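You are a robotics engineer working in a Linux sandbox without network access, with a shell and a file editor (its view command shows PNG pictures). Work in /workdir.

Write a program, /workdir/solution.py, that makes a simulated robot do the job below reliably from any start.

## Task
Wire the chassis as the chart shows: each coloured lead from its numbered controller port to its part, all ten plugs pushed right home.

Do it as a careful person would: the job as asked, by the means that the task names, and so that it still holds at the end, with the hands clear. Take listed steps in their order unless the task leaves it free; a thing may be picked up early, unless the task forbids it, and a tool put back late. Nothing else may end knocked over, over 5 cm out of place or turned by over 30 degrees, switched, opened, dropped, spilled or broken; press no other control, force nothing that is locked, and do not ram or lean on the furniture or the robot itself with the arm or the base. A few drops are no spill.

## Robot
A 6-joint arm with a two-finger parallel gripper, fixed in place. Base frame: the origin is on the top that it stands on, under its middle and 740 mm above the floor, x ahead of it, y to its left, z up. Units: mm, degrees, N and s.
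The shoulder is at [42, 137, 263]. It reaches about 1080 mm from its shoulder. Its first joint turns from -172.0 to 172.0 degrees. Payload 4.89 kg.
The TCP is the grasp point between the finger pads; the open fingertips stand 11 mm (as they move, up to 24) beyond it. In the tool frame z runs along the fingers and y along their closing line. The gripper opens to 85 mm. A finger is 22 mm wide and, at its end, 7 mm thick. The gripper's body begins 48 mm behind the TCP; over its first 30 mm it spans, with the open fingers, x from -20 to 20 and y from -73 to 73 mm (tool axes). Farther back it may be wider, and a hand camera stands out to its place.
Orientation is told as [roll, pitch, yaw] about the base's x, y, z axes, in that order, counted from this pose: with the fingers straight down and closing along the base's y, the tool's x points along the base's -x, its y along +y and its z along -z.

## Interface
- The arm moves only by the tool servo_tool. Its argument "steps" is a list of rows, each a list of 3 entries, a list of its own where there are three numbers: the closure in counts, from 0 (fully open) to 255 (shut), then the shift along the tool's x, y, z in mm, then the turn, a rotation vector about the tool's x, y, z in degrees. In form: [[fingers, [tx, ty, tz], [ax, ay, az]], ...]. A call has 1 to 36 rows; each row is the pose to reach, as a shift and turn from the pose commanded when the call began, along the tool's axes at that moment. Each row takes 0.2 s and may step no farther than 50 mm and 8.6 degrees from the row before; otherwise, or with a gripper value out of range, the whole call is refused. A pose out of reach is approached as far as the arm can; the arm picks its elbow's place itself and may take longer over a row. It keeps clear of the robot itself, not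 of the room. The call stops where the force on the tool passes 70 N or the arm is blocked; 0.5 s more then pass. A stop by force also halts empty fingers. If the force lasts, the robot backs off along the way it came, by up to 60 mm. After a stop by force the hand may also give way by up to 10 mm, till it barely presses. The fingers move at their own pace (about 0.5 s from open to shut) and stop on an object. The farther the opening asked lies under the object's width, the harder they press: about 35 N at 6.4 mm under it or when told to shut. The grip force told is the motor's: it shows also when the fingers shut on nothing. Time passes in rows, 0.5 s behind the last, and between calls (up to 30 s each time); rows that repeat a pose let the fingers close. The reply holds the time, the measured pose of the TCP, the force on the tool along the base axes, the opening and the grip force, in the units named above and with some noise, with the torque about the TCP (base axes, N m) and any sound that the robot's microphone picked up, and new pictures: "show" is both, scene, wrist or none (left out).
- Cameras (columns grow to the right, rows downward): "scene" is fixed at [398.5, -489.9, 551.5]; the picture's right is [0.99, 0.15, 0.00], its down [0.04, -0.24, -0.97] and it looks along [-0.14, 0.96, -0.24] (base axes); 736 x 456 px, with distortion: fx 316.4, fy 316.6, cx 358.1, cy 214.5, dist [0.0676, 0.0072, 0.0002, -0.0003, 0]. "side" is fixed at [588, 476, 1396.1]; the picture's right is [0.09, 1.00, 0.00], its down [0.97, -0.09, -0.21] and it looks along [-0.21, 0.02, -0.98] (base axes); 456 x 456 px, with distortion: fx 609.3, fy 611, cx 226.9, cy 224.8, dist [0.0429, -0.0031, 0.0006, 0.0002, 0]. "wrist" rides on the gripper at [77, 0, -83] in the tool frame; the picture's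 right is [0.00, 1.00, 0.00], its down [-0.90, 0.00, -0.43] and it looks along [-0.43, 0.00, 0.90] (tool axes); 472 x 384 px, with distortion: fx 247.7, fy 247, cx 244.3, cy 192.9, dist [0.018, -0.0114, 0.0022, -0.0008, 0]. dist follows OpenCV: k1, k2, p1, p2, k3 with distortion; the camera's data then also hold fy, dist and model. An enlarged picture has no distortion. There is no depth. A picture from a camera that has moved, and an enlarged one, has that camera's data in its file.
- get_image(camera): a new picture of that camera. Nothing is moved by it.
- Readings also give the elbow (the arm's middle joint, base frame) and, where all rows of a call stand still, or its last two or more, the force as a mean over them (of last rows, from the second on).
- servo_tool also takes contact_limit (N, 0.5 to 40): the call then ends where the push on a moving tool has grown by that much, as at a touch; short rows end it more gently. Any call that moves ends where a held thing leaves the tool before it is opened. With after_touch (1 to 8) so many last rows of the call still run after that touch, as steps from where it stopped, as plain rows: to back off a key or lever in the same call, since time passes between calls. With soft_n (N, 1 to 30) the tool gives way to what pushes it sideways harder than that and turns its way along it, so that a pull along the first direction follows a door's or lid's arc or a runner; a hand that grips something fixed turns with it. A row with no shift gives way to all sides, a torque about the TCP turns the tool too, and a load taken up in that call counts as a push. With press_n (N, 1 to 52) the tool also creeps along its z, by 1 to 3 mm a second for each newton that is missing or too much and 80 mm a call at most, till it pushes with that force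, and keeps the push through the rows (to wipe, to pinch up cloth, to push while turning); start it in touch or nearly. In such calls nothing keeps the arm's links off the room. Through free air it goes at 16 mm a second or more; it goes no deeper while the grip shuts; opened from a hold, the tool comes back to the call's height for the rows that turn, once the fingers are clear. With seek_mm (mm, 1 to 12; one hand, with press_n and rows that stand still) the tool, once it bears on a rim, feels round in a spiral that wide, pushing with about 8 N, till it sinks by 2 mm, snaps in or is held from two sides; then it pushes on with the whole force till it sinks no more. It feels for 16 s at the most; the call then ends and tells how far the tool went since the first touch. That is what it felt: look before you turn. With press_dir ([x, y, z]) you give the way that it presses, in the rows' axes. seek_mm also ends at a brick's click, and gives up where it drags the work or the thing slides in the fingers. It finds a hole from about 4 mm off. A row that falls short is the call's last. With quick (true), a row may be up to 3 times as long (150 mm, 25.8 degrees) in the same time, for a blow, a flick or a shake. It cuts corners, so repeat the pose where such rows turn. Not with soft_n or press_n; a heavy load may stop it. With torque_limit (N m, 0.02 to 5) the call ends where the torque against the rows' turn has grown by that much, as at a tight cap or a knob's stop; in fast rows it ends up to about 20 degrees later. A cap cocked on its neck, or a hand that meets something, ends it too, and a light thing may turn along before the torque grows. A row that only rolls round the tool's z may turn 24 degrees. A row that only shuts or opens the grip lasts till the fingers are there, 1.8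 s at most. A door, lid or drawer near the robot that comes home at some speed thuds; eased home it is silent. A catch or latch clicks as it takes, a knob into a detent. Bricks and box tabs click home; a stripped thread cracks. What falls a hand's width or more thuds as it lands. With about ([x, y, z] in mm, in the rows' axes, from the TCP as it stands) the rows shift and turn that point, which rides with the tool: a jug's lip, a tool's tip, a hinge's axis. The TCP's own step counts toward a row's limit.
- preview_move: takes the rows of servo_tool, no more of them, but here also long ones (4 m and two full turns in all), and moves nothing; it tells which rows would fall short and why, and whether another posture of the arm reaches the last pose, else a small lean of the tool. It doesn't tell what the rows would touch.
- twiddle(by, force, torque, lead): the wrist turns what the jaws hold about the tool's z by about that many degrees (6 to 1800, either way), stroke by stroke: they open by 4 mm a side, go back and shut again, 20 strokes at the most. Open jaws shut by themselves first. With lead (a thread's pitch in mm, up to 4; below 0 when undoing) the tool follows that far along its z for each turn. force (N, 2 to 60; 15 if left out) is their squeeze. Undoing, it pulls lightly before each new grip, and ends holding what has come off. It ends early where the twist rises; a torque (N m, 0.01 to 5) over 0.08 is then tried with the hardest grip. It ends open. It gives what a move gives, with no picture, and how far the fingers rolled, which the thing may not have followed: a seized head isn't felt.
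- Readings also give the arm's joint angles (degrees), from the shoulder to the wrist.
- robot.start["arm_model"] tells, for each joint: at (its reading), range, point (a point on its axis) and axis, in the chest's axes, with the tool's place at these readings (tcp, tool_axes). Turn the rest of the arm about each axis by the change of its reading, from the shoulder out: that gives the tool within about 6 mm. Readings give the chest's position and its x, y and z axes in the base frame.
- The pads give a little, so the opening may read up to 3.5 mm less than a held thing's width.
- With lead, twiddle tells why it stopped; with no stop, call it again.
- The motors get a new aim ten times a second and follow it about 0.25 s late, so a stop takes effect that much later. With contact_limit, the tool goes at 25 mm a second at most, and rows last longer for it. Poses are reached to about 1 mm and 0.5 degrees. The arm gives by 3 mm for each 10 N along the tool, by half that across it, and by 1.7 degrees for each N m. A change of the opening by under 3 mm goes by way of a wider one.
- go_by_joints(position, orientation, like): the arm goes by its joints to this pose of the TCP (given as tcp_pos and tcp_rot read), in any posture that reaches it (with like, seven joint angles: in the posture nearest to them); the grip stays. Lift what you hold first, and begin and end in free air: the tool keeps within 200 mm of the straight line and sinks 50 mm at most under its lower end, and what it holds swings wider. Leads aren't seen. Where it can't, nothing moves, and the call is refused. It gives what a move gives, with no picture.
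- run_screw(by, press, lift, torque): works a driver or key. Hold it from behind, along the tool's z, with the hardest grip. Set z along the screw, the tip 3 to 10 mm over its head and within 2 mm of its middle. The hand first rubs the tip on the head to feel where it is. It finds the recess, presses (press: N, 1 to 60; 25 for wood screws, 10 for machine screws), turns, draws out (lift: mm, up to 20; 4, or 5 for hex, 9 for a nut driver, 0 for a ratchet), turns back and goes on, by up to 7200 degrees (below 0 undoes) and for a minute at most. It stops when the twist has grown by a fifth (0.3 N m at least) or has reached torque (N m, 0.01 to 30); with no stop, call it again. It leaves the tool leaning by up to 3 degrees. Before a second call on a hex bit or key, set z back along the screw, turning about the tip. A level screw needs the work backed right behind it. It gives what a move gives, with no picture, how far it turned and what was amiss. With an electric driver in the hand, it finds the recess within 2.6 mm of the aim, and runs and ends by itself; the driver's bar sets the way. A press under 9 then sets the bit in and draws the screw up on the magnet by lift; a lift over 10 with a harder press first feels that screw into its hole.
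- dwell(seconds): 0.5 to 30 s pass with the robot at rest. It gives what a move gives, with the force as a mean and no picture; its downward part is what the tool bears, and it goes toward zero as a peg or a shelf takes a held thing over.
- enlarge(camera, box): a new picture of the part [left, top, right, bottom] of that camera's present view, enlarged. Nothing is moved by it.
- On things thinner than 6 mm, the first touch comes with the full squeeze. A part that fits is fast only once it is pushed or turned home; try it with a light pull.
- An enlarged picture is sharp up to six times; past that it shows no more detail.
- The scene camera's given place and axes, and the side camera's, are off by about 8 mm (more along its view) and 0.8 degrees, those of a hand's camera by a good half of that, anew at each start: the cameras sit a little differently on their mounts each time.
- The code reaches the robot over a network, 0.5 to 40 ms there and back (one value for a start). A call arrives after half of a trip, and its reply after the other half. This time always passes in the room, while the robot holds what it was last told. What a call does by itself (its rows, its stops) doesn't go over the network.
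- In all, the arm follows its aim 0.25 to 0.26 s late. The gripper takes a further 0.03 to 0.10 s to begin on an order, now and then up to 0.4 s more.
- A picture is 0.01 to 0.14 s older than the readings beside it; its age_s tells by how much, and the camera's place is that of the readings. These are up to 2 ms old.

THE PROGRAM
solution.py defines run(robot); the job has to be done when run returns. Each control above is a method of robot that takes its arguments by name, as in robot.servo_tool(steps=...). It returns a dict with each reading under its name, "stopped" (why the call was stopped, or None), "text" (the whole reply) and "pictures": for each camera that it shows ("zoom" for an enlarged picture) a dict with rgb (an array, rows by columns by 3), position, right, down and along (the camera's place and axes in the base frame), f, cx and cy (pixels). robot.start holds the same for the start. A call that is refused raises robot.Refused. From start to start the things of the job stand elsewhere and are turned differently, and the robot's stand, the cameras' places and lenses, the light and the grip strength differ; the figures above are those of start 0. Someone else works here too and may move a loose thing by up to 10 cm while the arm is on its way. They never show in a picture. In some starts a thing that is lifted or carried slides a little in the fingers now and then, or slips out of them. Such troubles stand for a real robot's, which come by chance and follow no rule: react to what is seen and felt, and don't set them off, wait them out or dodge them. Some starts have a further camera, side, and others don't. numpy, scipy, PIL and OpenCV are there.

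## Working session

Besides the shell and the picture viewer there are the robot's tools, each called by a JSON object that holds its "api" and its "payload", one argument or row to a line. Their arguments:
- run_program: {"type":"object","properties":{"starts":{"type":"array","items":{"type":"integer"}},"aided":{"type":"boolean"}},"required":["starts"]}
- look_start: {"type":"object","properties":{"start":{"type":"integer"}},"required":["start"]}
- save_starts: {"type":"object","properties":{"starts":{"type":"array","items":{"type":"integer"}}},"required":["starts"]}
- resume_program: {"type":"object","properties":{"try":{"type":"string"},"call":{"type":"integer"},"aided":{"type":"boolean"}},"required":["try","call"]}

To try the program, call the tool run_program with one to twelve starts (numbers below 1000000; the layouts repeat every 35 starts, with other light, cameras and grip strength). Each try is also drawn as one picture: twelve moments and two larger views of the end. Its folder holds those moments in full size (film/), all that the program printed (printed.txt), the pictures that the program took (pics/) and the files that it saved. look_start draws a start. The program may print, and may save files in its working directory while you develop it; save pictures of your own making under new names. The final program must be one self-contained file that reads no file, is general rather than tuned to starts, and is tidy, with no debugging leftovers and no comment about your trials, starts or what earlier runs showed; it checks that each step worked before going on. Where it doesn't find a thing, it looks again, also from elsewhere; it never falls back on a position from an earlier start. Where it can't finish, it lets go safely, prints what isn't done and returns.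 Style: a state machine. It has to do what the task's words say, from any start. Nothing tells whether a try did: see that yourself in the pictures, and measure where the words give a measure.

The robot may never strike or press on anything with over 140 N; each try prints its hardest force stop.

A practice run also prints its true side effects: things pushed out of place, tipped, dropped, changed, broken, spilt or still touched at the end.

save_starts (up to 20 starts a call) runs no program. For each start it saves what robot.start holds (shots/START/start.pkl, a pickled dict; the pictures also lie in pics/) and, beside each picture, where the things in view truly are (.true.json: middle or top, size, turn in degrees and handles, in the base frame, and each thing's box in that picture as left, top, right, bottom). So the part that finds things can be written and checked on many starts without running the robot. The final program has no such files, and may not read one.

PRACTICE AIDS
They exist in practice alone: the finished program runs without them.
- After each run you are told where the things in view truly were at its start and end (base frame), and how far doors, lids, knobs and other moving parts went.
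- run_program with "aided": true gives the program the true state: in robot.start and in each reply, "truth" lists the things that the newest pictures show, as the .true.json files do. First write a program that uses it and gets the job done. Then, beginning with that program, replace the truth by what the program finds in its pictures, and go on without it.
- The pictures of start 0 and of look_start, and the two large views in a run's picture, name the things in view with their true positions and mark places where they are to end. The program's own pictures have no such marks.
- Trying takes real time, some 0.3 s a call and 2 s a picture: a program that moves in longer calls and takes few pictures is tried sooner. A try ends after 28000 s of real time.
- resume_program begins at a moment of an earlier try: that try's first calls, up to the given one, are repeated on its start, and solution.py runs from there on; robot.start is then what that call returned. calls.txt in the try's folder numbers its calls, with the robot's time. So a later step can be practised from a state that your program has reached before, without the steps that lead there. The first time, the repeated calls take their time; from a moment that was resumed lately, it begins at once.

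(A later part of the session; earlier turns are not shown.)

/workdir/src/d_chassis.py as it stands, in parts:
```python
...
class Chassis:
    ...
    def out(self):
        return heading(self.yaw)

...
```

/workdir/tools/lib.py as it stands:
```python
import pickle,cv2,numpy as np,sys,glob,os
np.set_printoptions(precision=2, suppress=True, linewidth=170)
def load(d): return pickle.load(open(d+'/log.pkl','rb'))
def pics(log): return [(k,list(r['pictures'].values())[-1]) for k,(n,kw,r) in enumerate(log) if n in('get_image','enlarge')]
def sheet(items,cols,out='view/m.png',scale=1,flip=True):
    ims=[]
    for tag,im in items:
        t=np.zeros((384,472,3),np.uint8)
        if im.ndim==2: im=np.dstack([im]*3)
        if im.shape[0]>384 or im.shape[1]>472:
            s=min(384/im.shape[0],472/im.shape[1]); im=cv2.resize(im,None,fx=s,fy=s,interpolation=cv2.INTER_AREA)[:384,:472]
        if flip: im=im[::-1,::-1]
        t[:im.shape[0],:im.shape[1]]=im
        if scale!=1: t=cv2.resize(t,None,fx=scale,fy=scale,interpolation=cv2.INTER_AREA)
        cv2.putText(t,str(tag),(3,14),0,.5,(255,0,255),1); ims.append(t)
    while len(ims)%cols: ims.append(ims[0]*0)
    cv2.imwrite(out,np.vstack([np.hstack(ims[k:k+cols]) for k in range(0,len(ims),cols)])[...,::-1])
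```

View /workdir/view/m.png

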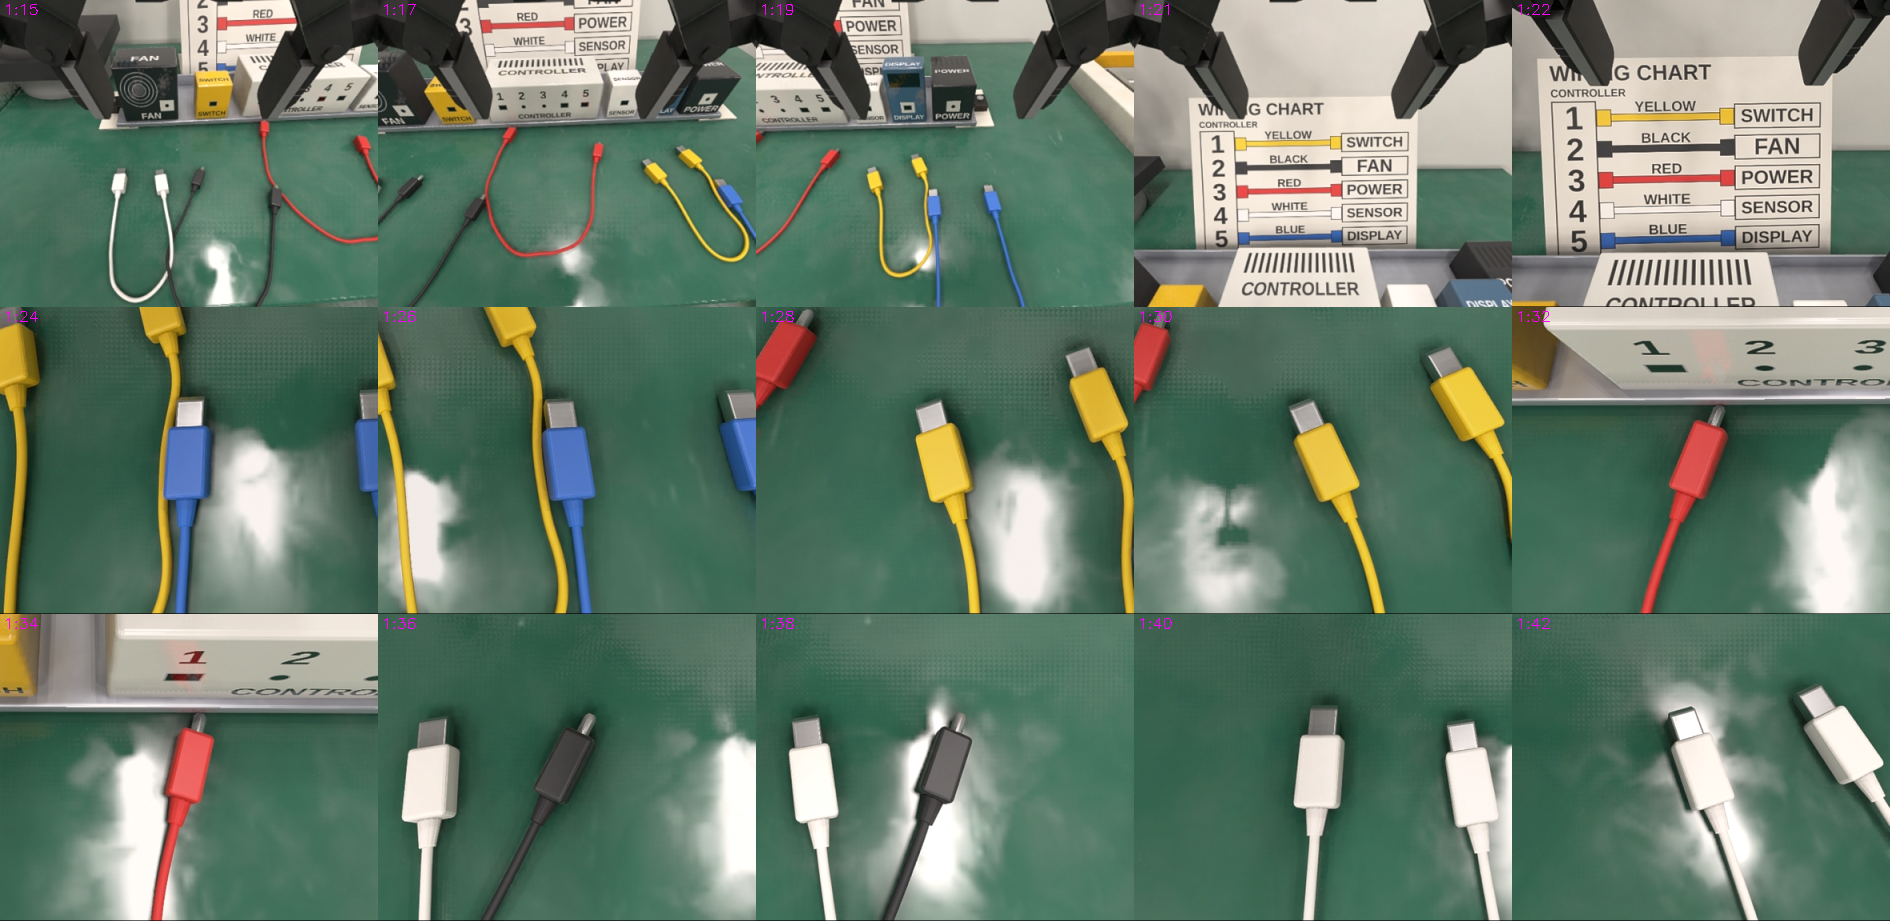

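```bash
cd /workdir; ls shots/22/pics runs/009_start22 runs/009_start22/film; cat shots/22/pics/*scene.true.json | head -c 3000; cat > /tmp/a.py <<'E'
import pickle,numpy as np
for s in range(35):
    st=pickle.load(open(f'shots/{s}/start.pkl','rb'))
    print(s,st['tcp_pos'],st['tcp_rot'],st['joint angles'],st['elbow'])
E
python /tmp/a.py
```

```text
runs/009_start22:
calls.txt
film
film.png
log.pkl
pics
printed.txt
solution.py

runs/009_start22/film:
00_0s.png
01_0s.png
02_0s.png
03_0s.png
04_0s.png
05_0s.png
06_2s.png
07_2s.png
08_2s.png
09_2s.png
10_2s.png
11_2s.png

shots/22/pics:
000_scene.json
000_scene.png
000_scene.true.json
000_side.json
000_side.png
000_side.true.json
000_wrist.json
000_wrist.png
000_wrist.true.json
{"time_s": 0.0, "things": [{"name": "yellow lead", "centre": [417.0, 670.0, 3.0], "corners": [[349.0, 652.0, 7.0], [452.0, 635.0, 2.0], [460.0, 685.0, 2.0], [367.0, 720.0, 7.0]], "top_z": 7.0, "box": [450, 200, 486, 215]}, {"name": "yellow plug", "centre": [326.0, 659.0, 7.0], "size": [17.0, 14.0, 51.0], "yaw": 75.0, "tilt": 90, "foot_top_z": [0.0, 14.0], "box": [434, 204, 450, 210]}, {"name": "yellow plug", "centre": [344.0, 726.0, 7.0], "size": [17.0, 14.0, 51.0], "yaw": 75.0, "tilt": 90, "foot_top_z": [0.0, 14.0], "box": [439, 196, 454, 203]}, {"name": "black lead", "centre": [374.0, 441.0, 3.0], "corners": [[292.0, 389.0, 7.0], [420.0, 406.0, 2.0], [428.0, 470.0, 2.0], [296.0, 499.0, 7.0]], "top_z": 7.0, "box": [435, 230, 487, 255]}, {"name": "black plug", "centre": [270.0, 389.0, 7.0], "size": [14.0, 14.0, 48.0], "yaw": 88.0, "tilt": 90, "foot_top_z": [0.0, 14.0], "box": [417, 245, 435, 252]}, {"name": "black plug", "centre": [274.0, 499.0, 7.0], "size": [14.0, 14.0, 48.0], "yaw": 88.0, "tilt": 90, "foot_top_z": [0.0, 14.0], "box": [419, 226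, 435, 232]}, {"name": "red lead", "centre": [403.0, 508.0, 4.0], "corners": [[308.0, 584.0, 7.0], [314.0, 424.0, 7.0], [448.0, 457.0, 6.0], [435.0, 573.0, 2.0]], "top_z": 7.0, "box": [438, 216, 496, 247]}, {"name": "red plug", "centre": [293.0, 423.0, 7.0], "size": [14.0, 14.0, 48.0], "yaw": 92.0, "tilt": 90, "foot_top_z": [0.0, 14.0], "box": [426, 240, 443, 246]}, {"name": "red plug", "centre": [286.0, 583.0, 7.0], "size": [14.0, 14.0, 48.0], "yaw": 93.0, "tilt": 90, "foot_top_z": [0.0, 14.0], "box": [423, 214, 438, 220]}, {"name": "white lead", "centre": [451.0, 189.0, 3.0], "corners": [[382.0, 163.0, 7.0], [491.0, 160.0, 2.0], [497.0, 201.0, 2.0], [392.0, 233.0, 7.0]], "top_z": 7.0, "box": [482, 289, 541, 320]}, {"name": "white plug", "centre": [359.0, 167.0, 7.0], "size": [17.0, 14.0, 51.0], "yaw": 82.0, "tilt": 90, "foot_top_z": [0.0, 14.0], "box": [457, 301, 482, 312]}, {"name": "white plug", "centre": [369.0, 236.0, 7.0], "size": [17.0, 14.0, 51.0], "yaw": 82.0, "tilt": 90, "foot_top_z": [0.0, 14.0], "box": [459, 282, 482, 293]}, {"name": "blue lead", "centre": [395.0, 805.0, 3.0], "corners": [[312.0, 803.0, 7.0], [420.0, 758.0, 2.0], [448.0, 811.0, 2.0], [349.0, 874.0, 7.0]], "top_z": 7.0, "box": [437, 183, 476, 199]}, {"name": "blue plug", "centre": [291.0, 814.0, 7.0], "size": [17.0, 14.0, 51.0], "yaw": 62.0, "tilt": 90, "foot_top_z": [0.0, 14.0], "box": [424, 186, 438, 192]}, {"name": "blue plug", "centre": [328.0, 885.0, 7.0], "size": [17.0, 14.0, 51.0], "yaw": 63.0, "tilt": 90, "foot_top_z": [0.0, 14.0], "box": [433, 179, 447, 185]}, {"name": "wiring chart", "centre": [-72.0, 531.0, 133.0], "size": [420.0, 193.0, 265.0], "yaw": 89.0, "tilt": 0, "foot_top_z": [0.0, 265.0], "box": [266, 119, 358, 221]}]}0 [576.1, 203.1, 321.3] [0.0, 0.0, 0.0] [7.4, 8.9, 0.0,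 98.9, 107.7, 90.0, 7.5] [121.0, 14.3, 682.4]
1 [586.5, 114.1, 321.6] [0.0, 0.0, -0.1] [-2.2, 6.8, 0.0, 101.3, 108.0, 90.0, -2.1] [108.6, 4.9, 685.5]
2 [250.8, 535.1, 347.1] [0.0, 0.0, 0.0] [56.7, 9.6, 0.0, 94.1, 103.7, 90.0, 56.7] [96.4, 62.9, 681.8]
3 [168.0, 447.6, 352.3] [0.0, 0.0, 0.0] [59.5, -5.5, 0.0, 109.0, 103.5, 90.0, 59.5] [31.7, -32.2, 686.4]
4 [489.1, 157.4, 313.1] [0.0, 0.0, 0.0] [3.0, -4.2, 0.0, 113.9, 109.6, 90.0, 3.1] [26.6, 5.6, 683.7]
5 [400.4, 345.1, 295.8] [0.0, 0.0, 0.0] [29.3, 0.5, 0.0, 112.0, 112.5, 90.0, 29.3] [61.9, 6.1, 687.1]
6 [439.7, 181.5, 297.5] [0.0, 0.0, 0.0] [6.9, -8.8, 0.0, 120.3, 111.5, 90.0, 7.0] [-3.0, -3.1, 685.8]
7 [502.6, 365.3, 288.6] [0.0, 0.0, 0.0] [26.0, 12.9, 0.0, 99.1, 111.9, 90.0, 26.0] [142.0, 47.4, 677.5]
8 [-27.5, 473.2, 391.4] [0.0, 0.0, 0.0] [84.3, -3.5, 0.0, 101.4, 97.9, 90.0, 84.3] [52.2, -23.4, 687.4]
9 [427.6, 101.8, 354.1] [0.0, 0.0, 0.0] [-5.1, -17.6, 0.0, 118.2, 100.6, 90.0, -5.1] [-67.5, 18.6, 669.2]
10 [37.1, 472.7, 356.4] [0.0, 0.0, 0.0] [76.3, -3.7, 0.0, 106.8, 103.1, 90.0, 76.3] [47.0, -26.2, 686.0]
11 [285.0, 482.8, 334.1] [0.0, 0.0, 0.0] [50.4, 5.4, 0.0, 101.0, 106.3, 90.0, 50.5] [79.4, 34.7, 688.3]
12 [379.4, 405.3, 338.6] [0.0, 0.0, 0.0] [36.7, 2.9, 0.0, 103.0, 105.8, 90.0, 36.7] [70.8, 16.9, 690.1]
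13 [52.9, 471.5, 261.6] [0.0, 0.0, 0.0] [74.3, 0.8, 0.0, 117.2, 118.1, 90.0, 74.4] [57.5, 10.4, 685.0]
14 [500.1, 346.7, 347.3] [0.0, 0.0, 0.0] [24.4, 8.6, 0.0, 95.2, 103.8, 90.0, 24.4] [112.9, 32.2, 681.5]
15 [-15.0, 484.7, 385.8] [0.0, 0.0, 0.0] [82.9, -2.1, 0.0, 100.9, 98.8, 90.0, 83.0] [53.7, -15.1, 685.6]
16 [442.5, 148.5, 285.7] [0.0, 0.0, 0.0] [2.1, -9.7, 0.0, 122.9, 113.2, 90.0, 2.2] [-12.5, 3.1, 684.0]
17 [165.8, 624.9, 325.1] [0.0, -0.1, 0.0] [68.2, 19.2, 0.0, 85.2, 104.4, 90.0, 68.2] [105.0, 131.0, 662.5]
18 [510.0, 193.4, 317.9] [0.0, 0.0, 0.0] [7.3, 0.2, 0.0, 108.9, 109.1, 90.0, 7.4] [60.9, 5.5, 686.7]
19 [67.6, 465.8, 362.4] [0.0, 0.0, 0.0] [72.3, -5.0, 0.0, 107.0, 102.0, 90.0, 72.4] [42.2, -32.8, 686.0]
20 [514.1, 315.6, 301.0] [0.0, 0.0, 0.0] [20.7, 9.6, 0.0, 101.2, 110.8, 90.0, 20.7] [121.9, 31.6, 681.9]
21 [469.3, 88.8, 372.3] [0.0, 0.0, 0.0] [-6.5, -12.1, 0.0, 111.5, 99.4, 90.0, -6.4] [-31.0, 16.0, 680.4]
22 [-77.7, 379.7, 383.2] [0.0, 0.0, 0.0] [90.5, -14.7, 0.0, 111.8, 97.1, 90.0, 90.5] [53.1, -109.8, 673.4]
23 [412.9, 207.5, 343.7] [0.0, 0.0, 0.0] [11.3, -12.7, 0.0, 116.3, 103.6, 90.0, 11.4] [-34.7, -12.9, 680.9]
24 [357.8, 431.7, 382.3] [0.1, 0.1, 0.0] [40.5, 2.7, 0.0, 96.6, 99.3, 89.9, 40.5] [70.4, 14.9, 687.1]
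25 [105.5, 638.2, 331.2] [0.0, 0.0, 0.0] [73.8, 19.8, 0.0, 83.4, 103.2, 90.0, 73.9] [91.1, 140.8, 663.6]
26 [-76.5, 467.8, 380.5] [0.0, 0.0, 0.0] [90.3, -2.4, 0.0, 102.0, 99.5, 90.0, 90.3] [53.1, -18.1, 686.5]
27 [497.9, 386.3, 356.2] [0.0, 0.0, 0.0] [28.1, 11.6, 0.0, 90.3, 101.9, 90.0, 28.1] [130.7, 46.1, 679.8]
28 [73.9, 474.4, 320.7] [0.0, 0.0, 0.0] [71.9, -2.2, 0.0, 110.8, 108.6, 90.0, 71.9] [48.3, -13.9, 688.1]
29 [162.2, 438.7, 340.6] [0.0, 0.0, 0.0] [59.6, -6.5, 0.0, 111.7, 105.2, 90.0, 59.6] [26.0, -38.2, 685.8]
30 [292.4, 524.1, 299.0] [0.0, 0.0, 0.0] [52.5, 12.3, 0.0, 98.2, 110.5, 90.0, 52.6] [111.8, 78.7, 677.9]
31 [-63.6, 382.6, 340.8] [0.0, 0.0, 0.0] [88.4, -13.8, 0.0, 117.6, 103.7, 90.0, 88.5] [48.2, -101.6, 675.8]
32 [25.1, 646.2, 262.0] [0.0, 0.0, 0.0] [81.1, 23.6, 0.0, 88.6, 112.3, 90.0, 81.1] [78.7, 166.9, 650.0]
33 [517.3, 124.8, 364.3] [0.0, 0.0, 0.0] [-1.2, -3.8, 0.0, 105.6, 101.9, 90.0, -1.1] [31.8, 9.8, 685.7]
34 [-68.0, 469.0, 371.9] [0.0, 0.0, 0.0] [89.2, -2.3, 0.0, 103.2, 100.8, 90.0, 89.3] [51.9, -17.8, 685.9]
```

{"api": "look_start", "payload": {
  "start": 22
}}

```text
time: 0.0
tcp_pos: [-77.7, 379.7, 383.2]
tcp_rot: [0.0, 0.0, 0.0]
force: [-0.1, -0.5, 0.4]
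torque: [0.01, 0.0, 0.0]
grip_width: 85.2
grasp_force: 0.0
joint angles: [90.5, -14.7, 0.0, 111.8, 97.1, 90.0, 90.5]
elbow: [53.1, -109.8, 673.4]
chest position: [0.1, 0.0, 263.0]
chest axes: [[1.0, 0.0004, 0.0], [-0.0004, 1.0, 0.0], [0.0, 0.0, 1.0]]
pictures: runs/010_start22/pics/000_scene.png, runs/010_start22/pics/000_wrist.png, runs/010_start22/pics/000_side.png
```

```bash
cd /workdir; python -c "
import cv2,numpy as np
a=cv2.imread('runs/009_start22/film/11_2s.png'); b=cv2.imread('shots/22/pics/000_scene.png'); c=cv2.imread('shots/22/pics/000_side.png')
print(a.shape,b.shape,c.shape)
h=max(a.shape[0],456)
def pad(i): return np.pad(i,((0,h-i.shape[0]),(0,0),(0,0)))
cv2.imwrite('view/m.png',np.hstack([pad(a),pad(b),pad(c)]))"
```

```text
(400, 640, 3) (456, 736, 3) (456, 456, 3)
```

View /workdir/view/m.png

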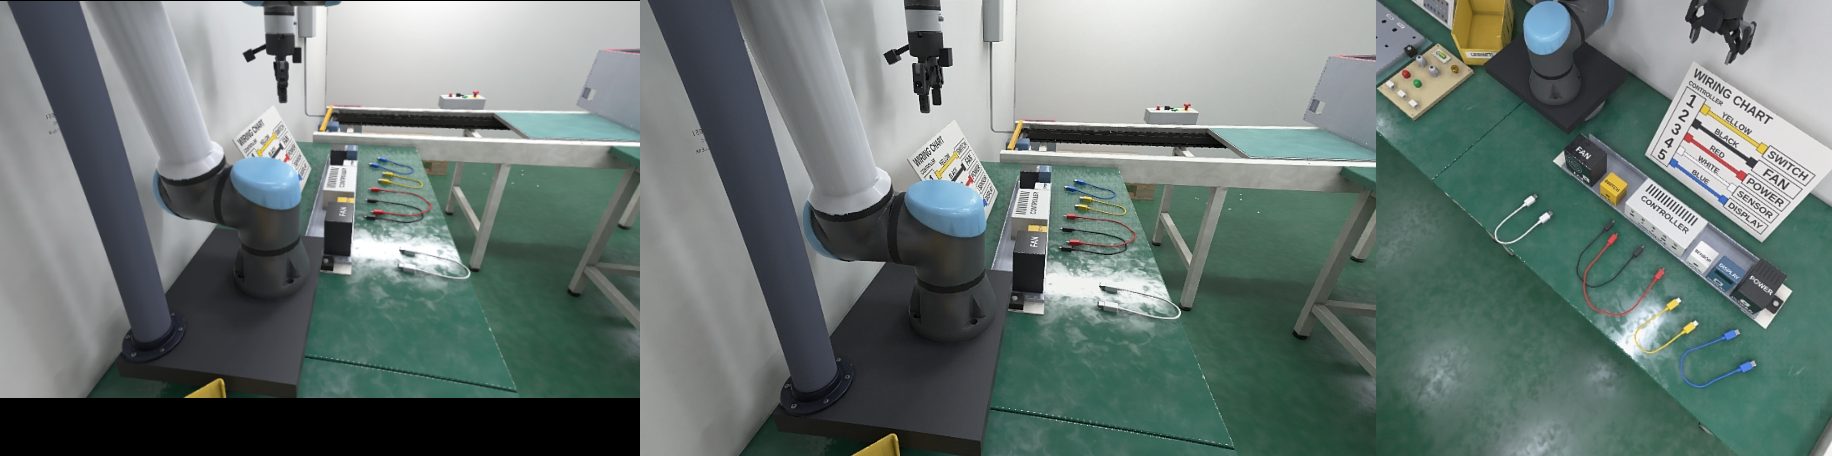

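```bash
cd /workdir; python -c "
import cv2,numpy as np,os,json
ims=[]
for s in range(0,35,2):
    b=cv2.imread(f'shots/{s}/pics/000_scene.png'); b=cv2.resize(b,(368,228),interpolation=cv2.INTER_AREA); cv2.putText(b,str(s)+(' side' if os.path.exists(f'shots/{s}/pics/000_side.png') else ''),(3,14),0,.5,(255,0,255),1); ims.append(b)
ims+= [ims[0]*0]*2
cv2.imwrite('view/m.png',np.vstack([np.hstack(ims[k:k+5]) for k in range(0,20,5)]))
"; cat shots/22/pics/000_scene.json; python - <<'E'
import pickle
st=pickle.load(open('/workdir/shots/22/start.pkl','rb'))
print(st.keys()); print(st['arm_model'])
E
```

```text
{"position": [218.7, -490.8, 549.3], "right": [0.9901, 0.1406, 0.0], "down": [0.0642, -0.4521, -0.8897], "along": [-0.125, 0.8808, -0.4566], "f": 370.5, "cx": 358.1, "cy": 214.5, "fy": 370.7, "dist": [0.0676, 0.0072, 0.0002, -0.0003, 0], "model": "radial", "age_s": 0.031}dict_keys(['stopped', 'text', 'time', 'tcp_pos', 'tcp_rot', 'force', 'torque', 'grip_width', 'grasp_force', 'joint angles', 'elbow', 'chest position', 'chest axes', 'pictures', 'arm_model'])
{'at': [90.5, -14.68, 0.0, 111.84, 97.12, 89.95, 90.52], 'range': [[-170.0, 170.0], [-95.0, 112.0], [0.0, 0.0], [2.0, 164.0], [-66.0, 273.0], [-170.0, 170.0], [-175.0, 175.0]], 'point': [[60.0, 0.0, 0.0], [-78.0, -1.2, 0.0], [-78.0, -1.2, 0.0], [53.9, -107.8, 411.2], [50.5, 281.1, 362.3], [-76.5, 280.0, 362.3], [-77.4, 379.9, 262.2]], 'axis': [[0.0, 0.0, 1.0], [-1.0, -0.0088, 0.0], [0.0, 0.0, 0.0], [-1.0, -0.0088, 0.0], [1.0, 0.0088, 0.0], [0.0088, -1.0, 0.0007], [-0.0008, -0.0007, -1.0]], 'slides': [False, False, False, False, False, False, False], 'tcp': [-77.5, 379.9, 120.2], 'tool_axes': [[-1.0, 0.0004, 0.0008], [0.0004, 1.0, -0.0007], [-0.0008, -0.0007, -1.0]]}
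```

View /workdir/view/m.png

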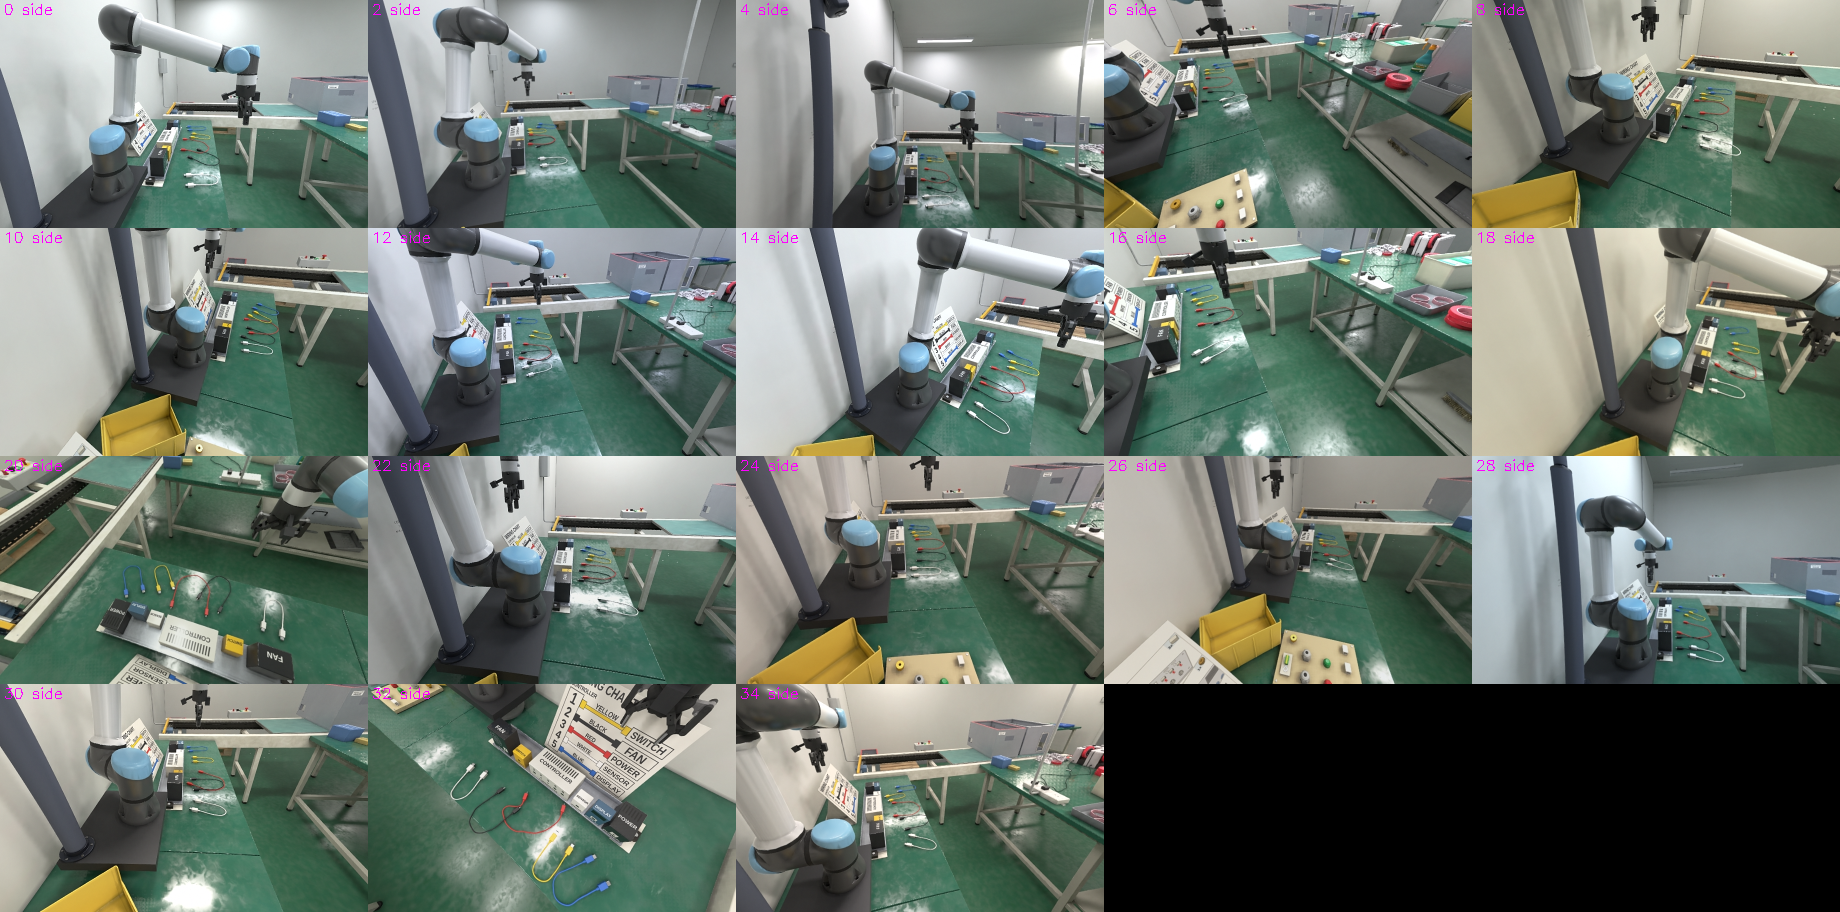

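```bash
cd /workdir; cat > /tmp/a.py <<'E'
import json,cv2,numpy as np
np.set_printoptions(precision=1,suppress=True)
def ray(s,px,cam='scene'):
    c=json.load(open(f'shots/{s}/pics/000_{cam}.json'))
    K=np.array([[c['f'],0,c['cx']],[0,c['fy'],c['cy']],[0,0,1]])
    u=cv2.undistortPoints(np.array([[px]],float),K,np.array(c['dist'],float)).ravel()
    d=u[0]*np.array(c['right'])+u[1]*np.array(c['down'])+np.array(c['along'])
    return np.array(c['position']),d/np.linalg.norm(d)
for s,px in [(22,(177,385)),(10,(282,304)),(26,(274,268)),(30,(154,332)),(24,(160,308)),(8,(170,306)),(14,(250,366))]:
    o,d=ray(s,px); print(s,o,[o+d*(z-o[2])/d[2] for z in (20,40)])
# wall foot
for s,px in [(22,(85,420)),(22,(130,370)),(10,(230,370)),(10,(200,400)),(26,(250,290)),(14,(200,410))]:
    o,d=ray(s,px); print('wall',s,o+d*(0-o[2])/d[2])
E
python /tmp/a.py; cat > /tmp/b.py <<'E'
import sys; sys.path.insert(0,'/workdir/tools')
from lib import *
for s in (1,4,6,8,15,17,28):
    log=load(f'/workdir/runs/009_start{s}')
    J=np.array([r['joint angles'] for n,kw,r in log if 'joint angles' in r]); E=np.array([r['elbow'] for n,kw,r in log if 'elbow' in r])
    print(s,[r['stopped'] for n,kw,r in log if r.get('stopped')],J[:,1].min(),J[J[:,1].argmin()],E[:,0].min(), [l for n,kw,r in log for l in r.get('text','').split('\n') if 'leant' in l])
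E
python /tmp/b.py
```

```text
22 [ 218.7 -490.8  549.3] [array([-132.2, -111.1,   20. ]), array([-118.9, -125.5,   40. ])]
10 [ 217.4 -641.9  708. ] [array([-137.2, -117.8,   20. ]), array([-126.9, -133.1,   40. ])]
26 [ 218.1 -641.5  548.3] [array([-105.4, -140.2,   20. ]), array([ -93.2, -159.2,   40. ])]
30 [ 219.6 -491.5  548. ] [array([-152.7, -118.9,   20. ]), array([-138.6, -133. ,   40. ])]
24 [ 220.5 -641.1  548.6] [array([-132. ,  -94.7,   20. ]), array([-118.7, -115.3,   40. ])]
8 [ 396.4 -491.5  549. ] [array([-182.7, -120.2,   20. ]), array([-160.8, -134.2,   40. ])]
14 [ 394.9 -492.3  709.1] [array([-120.7, -146.9,   20. ]), array([-105.8, -156.9,   40. ])]
wall 22 [-246.5 -166.3    0. ]
wall 22 [-243.3  -77.2    0. ]
wall 10 [-166.4 -284.7    0. ]
wall 10 [-184.2 -352.4   -0. ]
wall 26 [-140.3 -202.1    0. ]
wall 14 [-139.4 -261.1    0. ]
1 [] -19.1 [   4.7  -19.1    0.   153.8  134.5   89.8 -160.1] -79.5 []
4 ['stopped in row 3: the arm was blocked (upper arm on something outside); the commanded pose is now the measured one'] -22.0 [  11.6  -22.     0.   157.1  135.    89.4 -156.3] -97.2 ['the upper arm leant on something, up to 30 N']
6 ['stopped in row 3: the arm was blocked (upper arm on something outside); the commanded pose is now the measured one'] -17.7 [  -2.9  -17.7    0.   152.   134.3   90.  -167.8] -68.0 ['the upper arm leant on something, up to 129 N']
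8 [] -15.3 [  29.6  -15.3    0.   153.   137.8   90.  -150.4] -38.5 []
15 ['stopped in row 3: the arm was blocked (upper arm on something outside); the commanded pose is now the measured one'] -15.2 [  26.9  -15.2    0.   154.3  138.7   89.4 -153.6] -43.8 ['the upper arm leant on something, up to 134 N']
17 [] -11.9 [  10.8  -11.9    0.   150.8  138.9   89.8 -169.2] -27.6 []
28 ['stopped in row 3: the arm was blocked; the commanded pose is now the measured one'] -20.3 [   8.9  -20.3    0.   153.5  133.2   89.7 -162.2] -87.5 ['the upper arm leant on something, up to 90 N']
```

```bash
cd /workdir; cat > /tmp/b.py <<'E'
import sys; sys.path.insert(0,'/workdir/tools')
from lib import *
def top(j):
    a,b=np.radians(j[0]),np.radians(j[1])
    h=np.array([np.cos(a),np.sin(a),0]); ac=np.array([-np.sin(a),np.cos(a),0])
    return np.array([60,0,263])+138*ac+425*(np.sin(b)*h+np.cos(b)*np.array([0,0,1]))
for s in (1,4,6,8,15,17,28,22):
    log=load(f'/workdir/runs/009_start{s}')
    print('==',s, log[0][2]['arm_model']['point'][0], log[0][2]['chest position'])
    for k,(n,kw,r) in enumerate(log):
        if 'joint angles' in r and (r.get('stopped') or top(r['joint angles'])[0]<-80):
            print(k,r['tcp_pos'],r['joint angles'],top(r['joint angles']),(r.get('stopped') or '')[:40],[l for l in r['text'].split('\n') if 'leant' in l])
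import pickle
print()
for s in range(35):
    st=pickle.load(open(f'/workdir/shots/{s}/start.pkl','rb')); t=top(st['joint angles'])
    if t[0]<-60: print(s,st['joint angles'][:2],t)
E
python /tmp/b.py
```

```text
== 1 [60.0, 0.0, 0.0] [-0.6, -0.0, 263.0]
41 [286.8, 153.8, 146.5] [4.7, -19.1, 0.0, 153.8, 134.5, 89.8, -160.1] [-89.91 126.14 664.6 ]  []
== 4 [60.0, 0.0, 0.0] [-0.9, -0.0, 263.1]
37 [239.6, 222.4, 136.9] [22.8, -14.3, 0.0, 153.4, 139.2, 89.7, -157.0] [-90.25  86.54 674.83]  []
39 [244.7, 177.2, 136.7] [11.6, -22.0, 0.0, 157.1, 135.0, 89.4, -156.3] [-123.7   103.17  657.05] stopped in row 3: the arm was blocked (u ['the upper arm leant on something, up to 30 N']
== 6 [60.0, 0.0, 0.0] [-0.9, -0.2, 263.0]
37 [219.6, 249.5, 150.3] [30.4, -14.6, 0.0, 150.3, 135.1, 89.9, -149.7] [-102.23   64.82  674.28] stopped in row 3: the arm was blocked (u ['the upper arm leant on something, up to 129 N']
== 8 [60.0, 0.0, 0.0] [-0.0, -0.2, 263.0]
37 [212.7, 241.0, 141.2] [29.6, -15.3, 0.0, 153.0, 137.8, 90.0, -150.4] [-105.67   64.6   672.94]  []
== 15 [60.0, 0.0, 0.0] [0.0, -0.3, 263.3]
41 [215.5, 231.5, 134.1] [26.9, -15.2, 0.0, 154.3, 138.7, 89.4, -153.6] [-101.81   72.65  673.13] stopped in row 3: the arm was blocked (u ['the upper arm leant on something, up to 134 N']
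== 17 [60.0, 0.0, 0.0] [0.0, -0.2, 263.0]
== 28 [60.0, 0.0, 0.0] [-0.1, -0.2, 263.0]
37 [283.0, 192.1, 154.7] [13.7, -15.9, 0.0, 150.4, 134.4, 90.0, -166.1] [-85.8  106.5  671.74]  []
39 [270.7, 212.3, 153.7] [18.7, -14.7, 0.0, 149.9, 135.0, 90.1, -161.5] [-86.4   96.14 674.09]  []
41 [273.8, 170.6, 151.0] [8.9, -20.3, 0.0, 153.5, 133.2, 89.7, -162.2] [-107.02  113.53  661.6 ] stopped in row 3: the arm was blocked; t ['the upper arm leant on something, up to 90 N']
== 22 [60.0, 0.0, 0.0] [0.1, 0.0, 263.0]
1 [-3.1, 400.5, 372.7] [79.4, -14.3, 0.0, 113.0, 98.5, 89.4, 63.1] [-94.96 -77.8  674.83] stopped in row 5: the arm was blocked; t ['the upper arm leant on something, up to 55 N']

3 [59.5, -5.5] [-79.58  34.94 686.04]
8 [84.3, -3.5] [-79.89 -12.11 687.21]
10 [76.3, -3.7] [-80.57   6.04 687.11]
13 [74.3, 0.8] [-71.25  43.06 687.96]
15 [82.9, -2.1] [-78.87   1.6  687.71]
19 [72.3, -5.0] [-82.73   6.67 686.38]
22 [90.5, -14.7] [ -77.05 -109.05  674.09]
26 [90.3, -2.4] [-77.9  -18.52 687.63]
28 [71.9, -2.2] [-76.24  27.37 687.69]
29 [59.6, -6.5] [-83.37  28.34 685.27]
31 [88.4, -13.8] [-80.78 -97.48 675.73]
34 [89.2, -2.3] [-78.22 -15.13 687.66]
```

```bash
cd /workdir; cat > /tmp/a.py <<'E'
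import sys; sys.path.insert(0,'tools')
from lib import *
import pickle
a=cv2.imread('shots/20/pics/000_scene.png')
o=pickle.load(open('runs/007_start0/out.pkl','rb'))
print(type(o), len(o))
log=load('runs/009_start4'); P=pics(log)
b=P[8][1]['rgb'][::-1,::-1,::-1]; c=P[1][1]['rgb'][::-1,::-1,::-1]
def pad(i): return np.pad(i,((0,456-i.shape[0]),(0,0),(0,0)))
cv2.imwrite('view/m.png',np.hstack([a,pad(b),pad(c)]))
try:
    for e in o: print(e[0] if isinstance(e,tuple) else e)
except Exception as ex: print(ex)
E
python /tmp/a.py | cut -c1-200 | head -40; ls runs/007_start0/pics | head -50
```

```text
<class 'list'> 12
above
abovez
downz
gripz
up
upz
over
pre
prez
pre
in
inz
000_scene.json
000_scene.png
000_side.json
000_side.png
000_wrist.json
000_wrist.png
006_wrist.json
006_wrist.png
007_zoom.json
007_zoom.png
009_zoom.json
009_zoom.png
012_zoom.json
012_zoom.png
014_wrist.json
014_wrist.png
015_zoom.json
015_zoom.png
018_side.json
018_side.png
021_wrist.json
021_wrist.png
022_zoom.json
022_zoom.png
023_side.json
023_side.png
041_wrist.json
041_wrist.png
042_zoom.json
042_zoom.png
```

View /workdir/view/m.png

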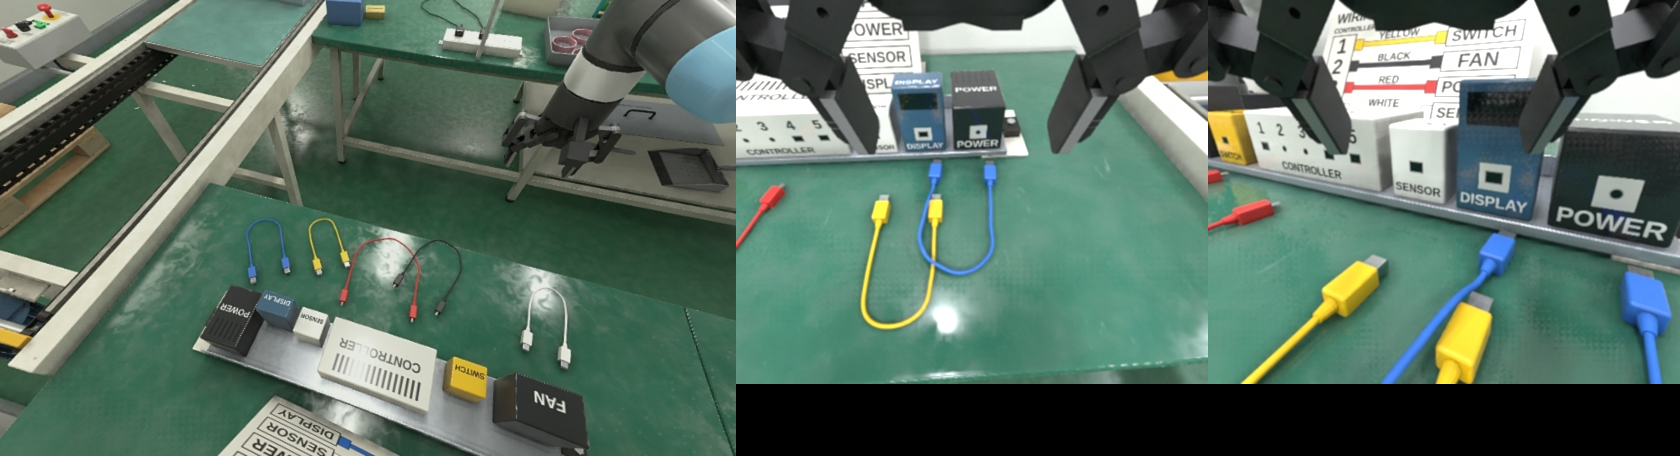

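```bash
cd /workdir; cat > /tmp/a.py <<'E'
import sys; sys.path.insert(0,'tools')
from lib import *
import json,pickle
def ray(c,px):
    K=np.array([[c['f'],0,c['cx']],[0,c['fy'],c['cy']],[0,0,1]])
    u=cv2.undistortPoints(np.array([[px]],float),K,np.array(c['dist'],float)).ravel()
    d=u[0]*np.array(c['right'])+u[1]*np.array(c['down'])+np.array(c['along'])
    return np.array(c['position']),d/np.linalg.norm(d)
c=json.load(open('shots/20/pics/000_scene.json'))
for px in [(28,366),(200,165),(45,372),(195,195)]:
    o,d=ray(c,px); print(px,o,[ (o+d*(z-o[2])/d[2]).round() for z in (0,50,100,150)])
log=load('runs/009_start4'); c=pics(log)[8][1]
for px in [(1120,85),(1208,150),(1208,200),(1150,140)]:
    q=(471-(px[0]-736),383-px[1]); o,d=ray(c,q); print(px,o,[ (o+d*(z-o[2])/d[2]).round() for z in (0,50,100,150)])
ims=[(f,cv2.imread(f'runs/007_start0/pics/{f}.png')[...,::-1]) for f in ['009_zoom','012_zoom','014_wrist','015_zoom','021_wrist','022_zoom','041_wrist','042_zoom']]
sheet(ims,4,scale=.9)
E
python /tmp/a.py
```

```text
(28, 366) [ 55.7 501.8 705.5] [array([  -8., 1150.,    0.]), array([  -3., 1104.,   50.]), array([   1., 1058.,  100.]), array([   6., 1012.,  150.])]
(200, 165) [ 55.7 501.8 705.5] [array([ 554., 1162.,    0.]), array([ 518., 1115.,   50.]), array([ 483., 1068.,  100.]), array([ 448., 1021.,  150.])]
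(45, 372) [ 55.7 501.8 705.5] [array([  -8., 1112.,    0.]), array([  -4., 1069.,   50.]), array([   1., 1025.,  100.]), array([  5., 982., 150.])]
(195, 195) [ 55.7 501.8 705.5] [array([ 449., 1109.,    0.]), array([ 421., 1066.,   50.]), array([ 393., 1023.,  100.]), array([365., 980., 150.])]
(1120, 85) [511.1 753.3 263.1] [array([   9., 1121.,    0.]), array([ 104., 1051.,   50.]), array([200., 981., 100.]), array([295., 911., 150.])]
(1208, 150) [511.1 753.3 263.1] [array([ 225., 1164.,    0.]), array([ 279., 1086.,   50.]), array([ 334., 1008.,  100.]), array([388., 930., 150.])]
(1208, 200) [511.1 753.3 263.1] [array([ 323., 1093.,    0.]), array([ 359., 1029.,   50.]), array([395., 964., 100.]), array([430., 900., 150.])]
(1150, 140) [511.1 753.3 263.1] [array([ 195., 1084.,    0.]), array([ 255., 1022.,   50.]), array([315., 959., 100.]), array([375., 896., 150.])]
```

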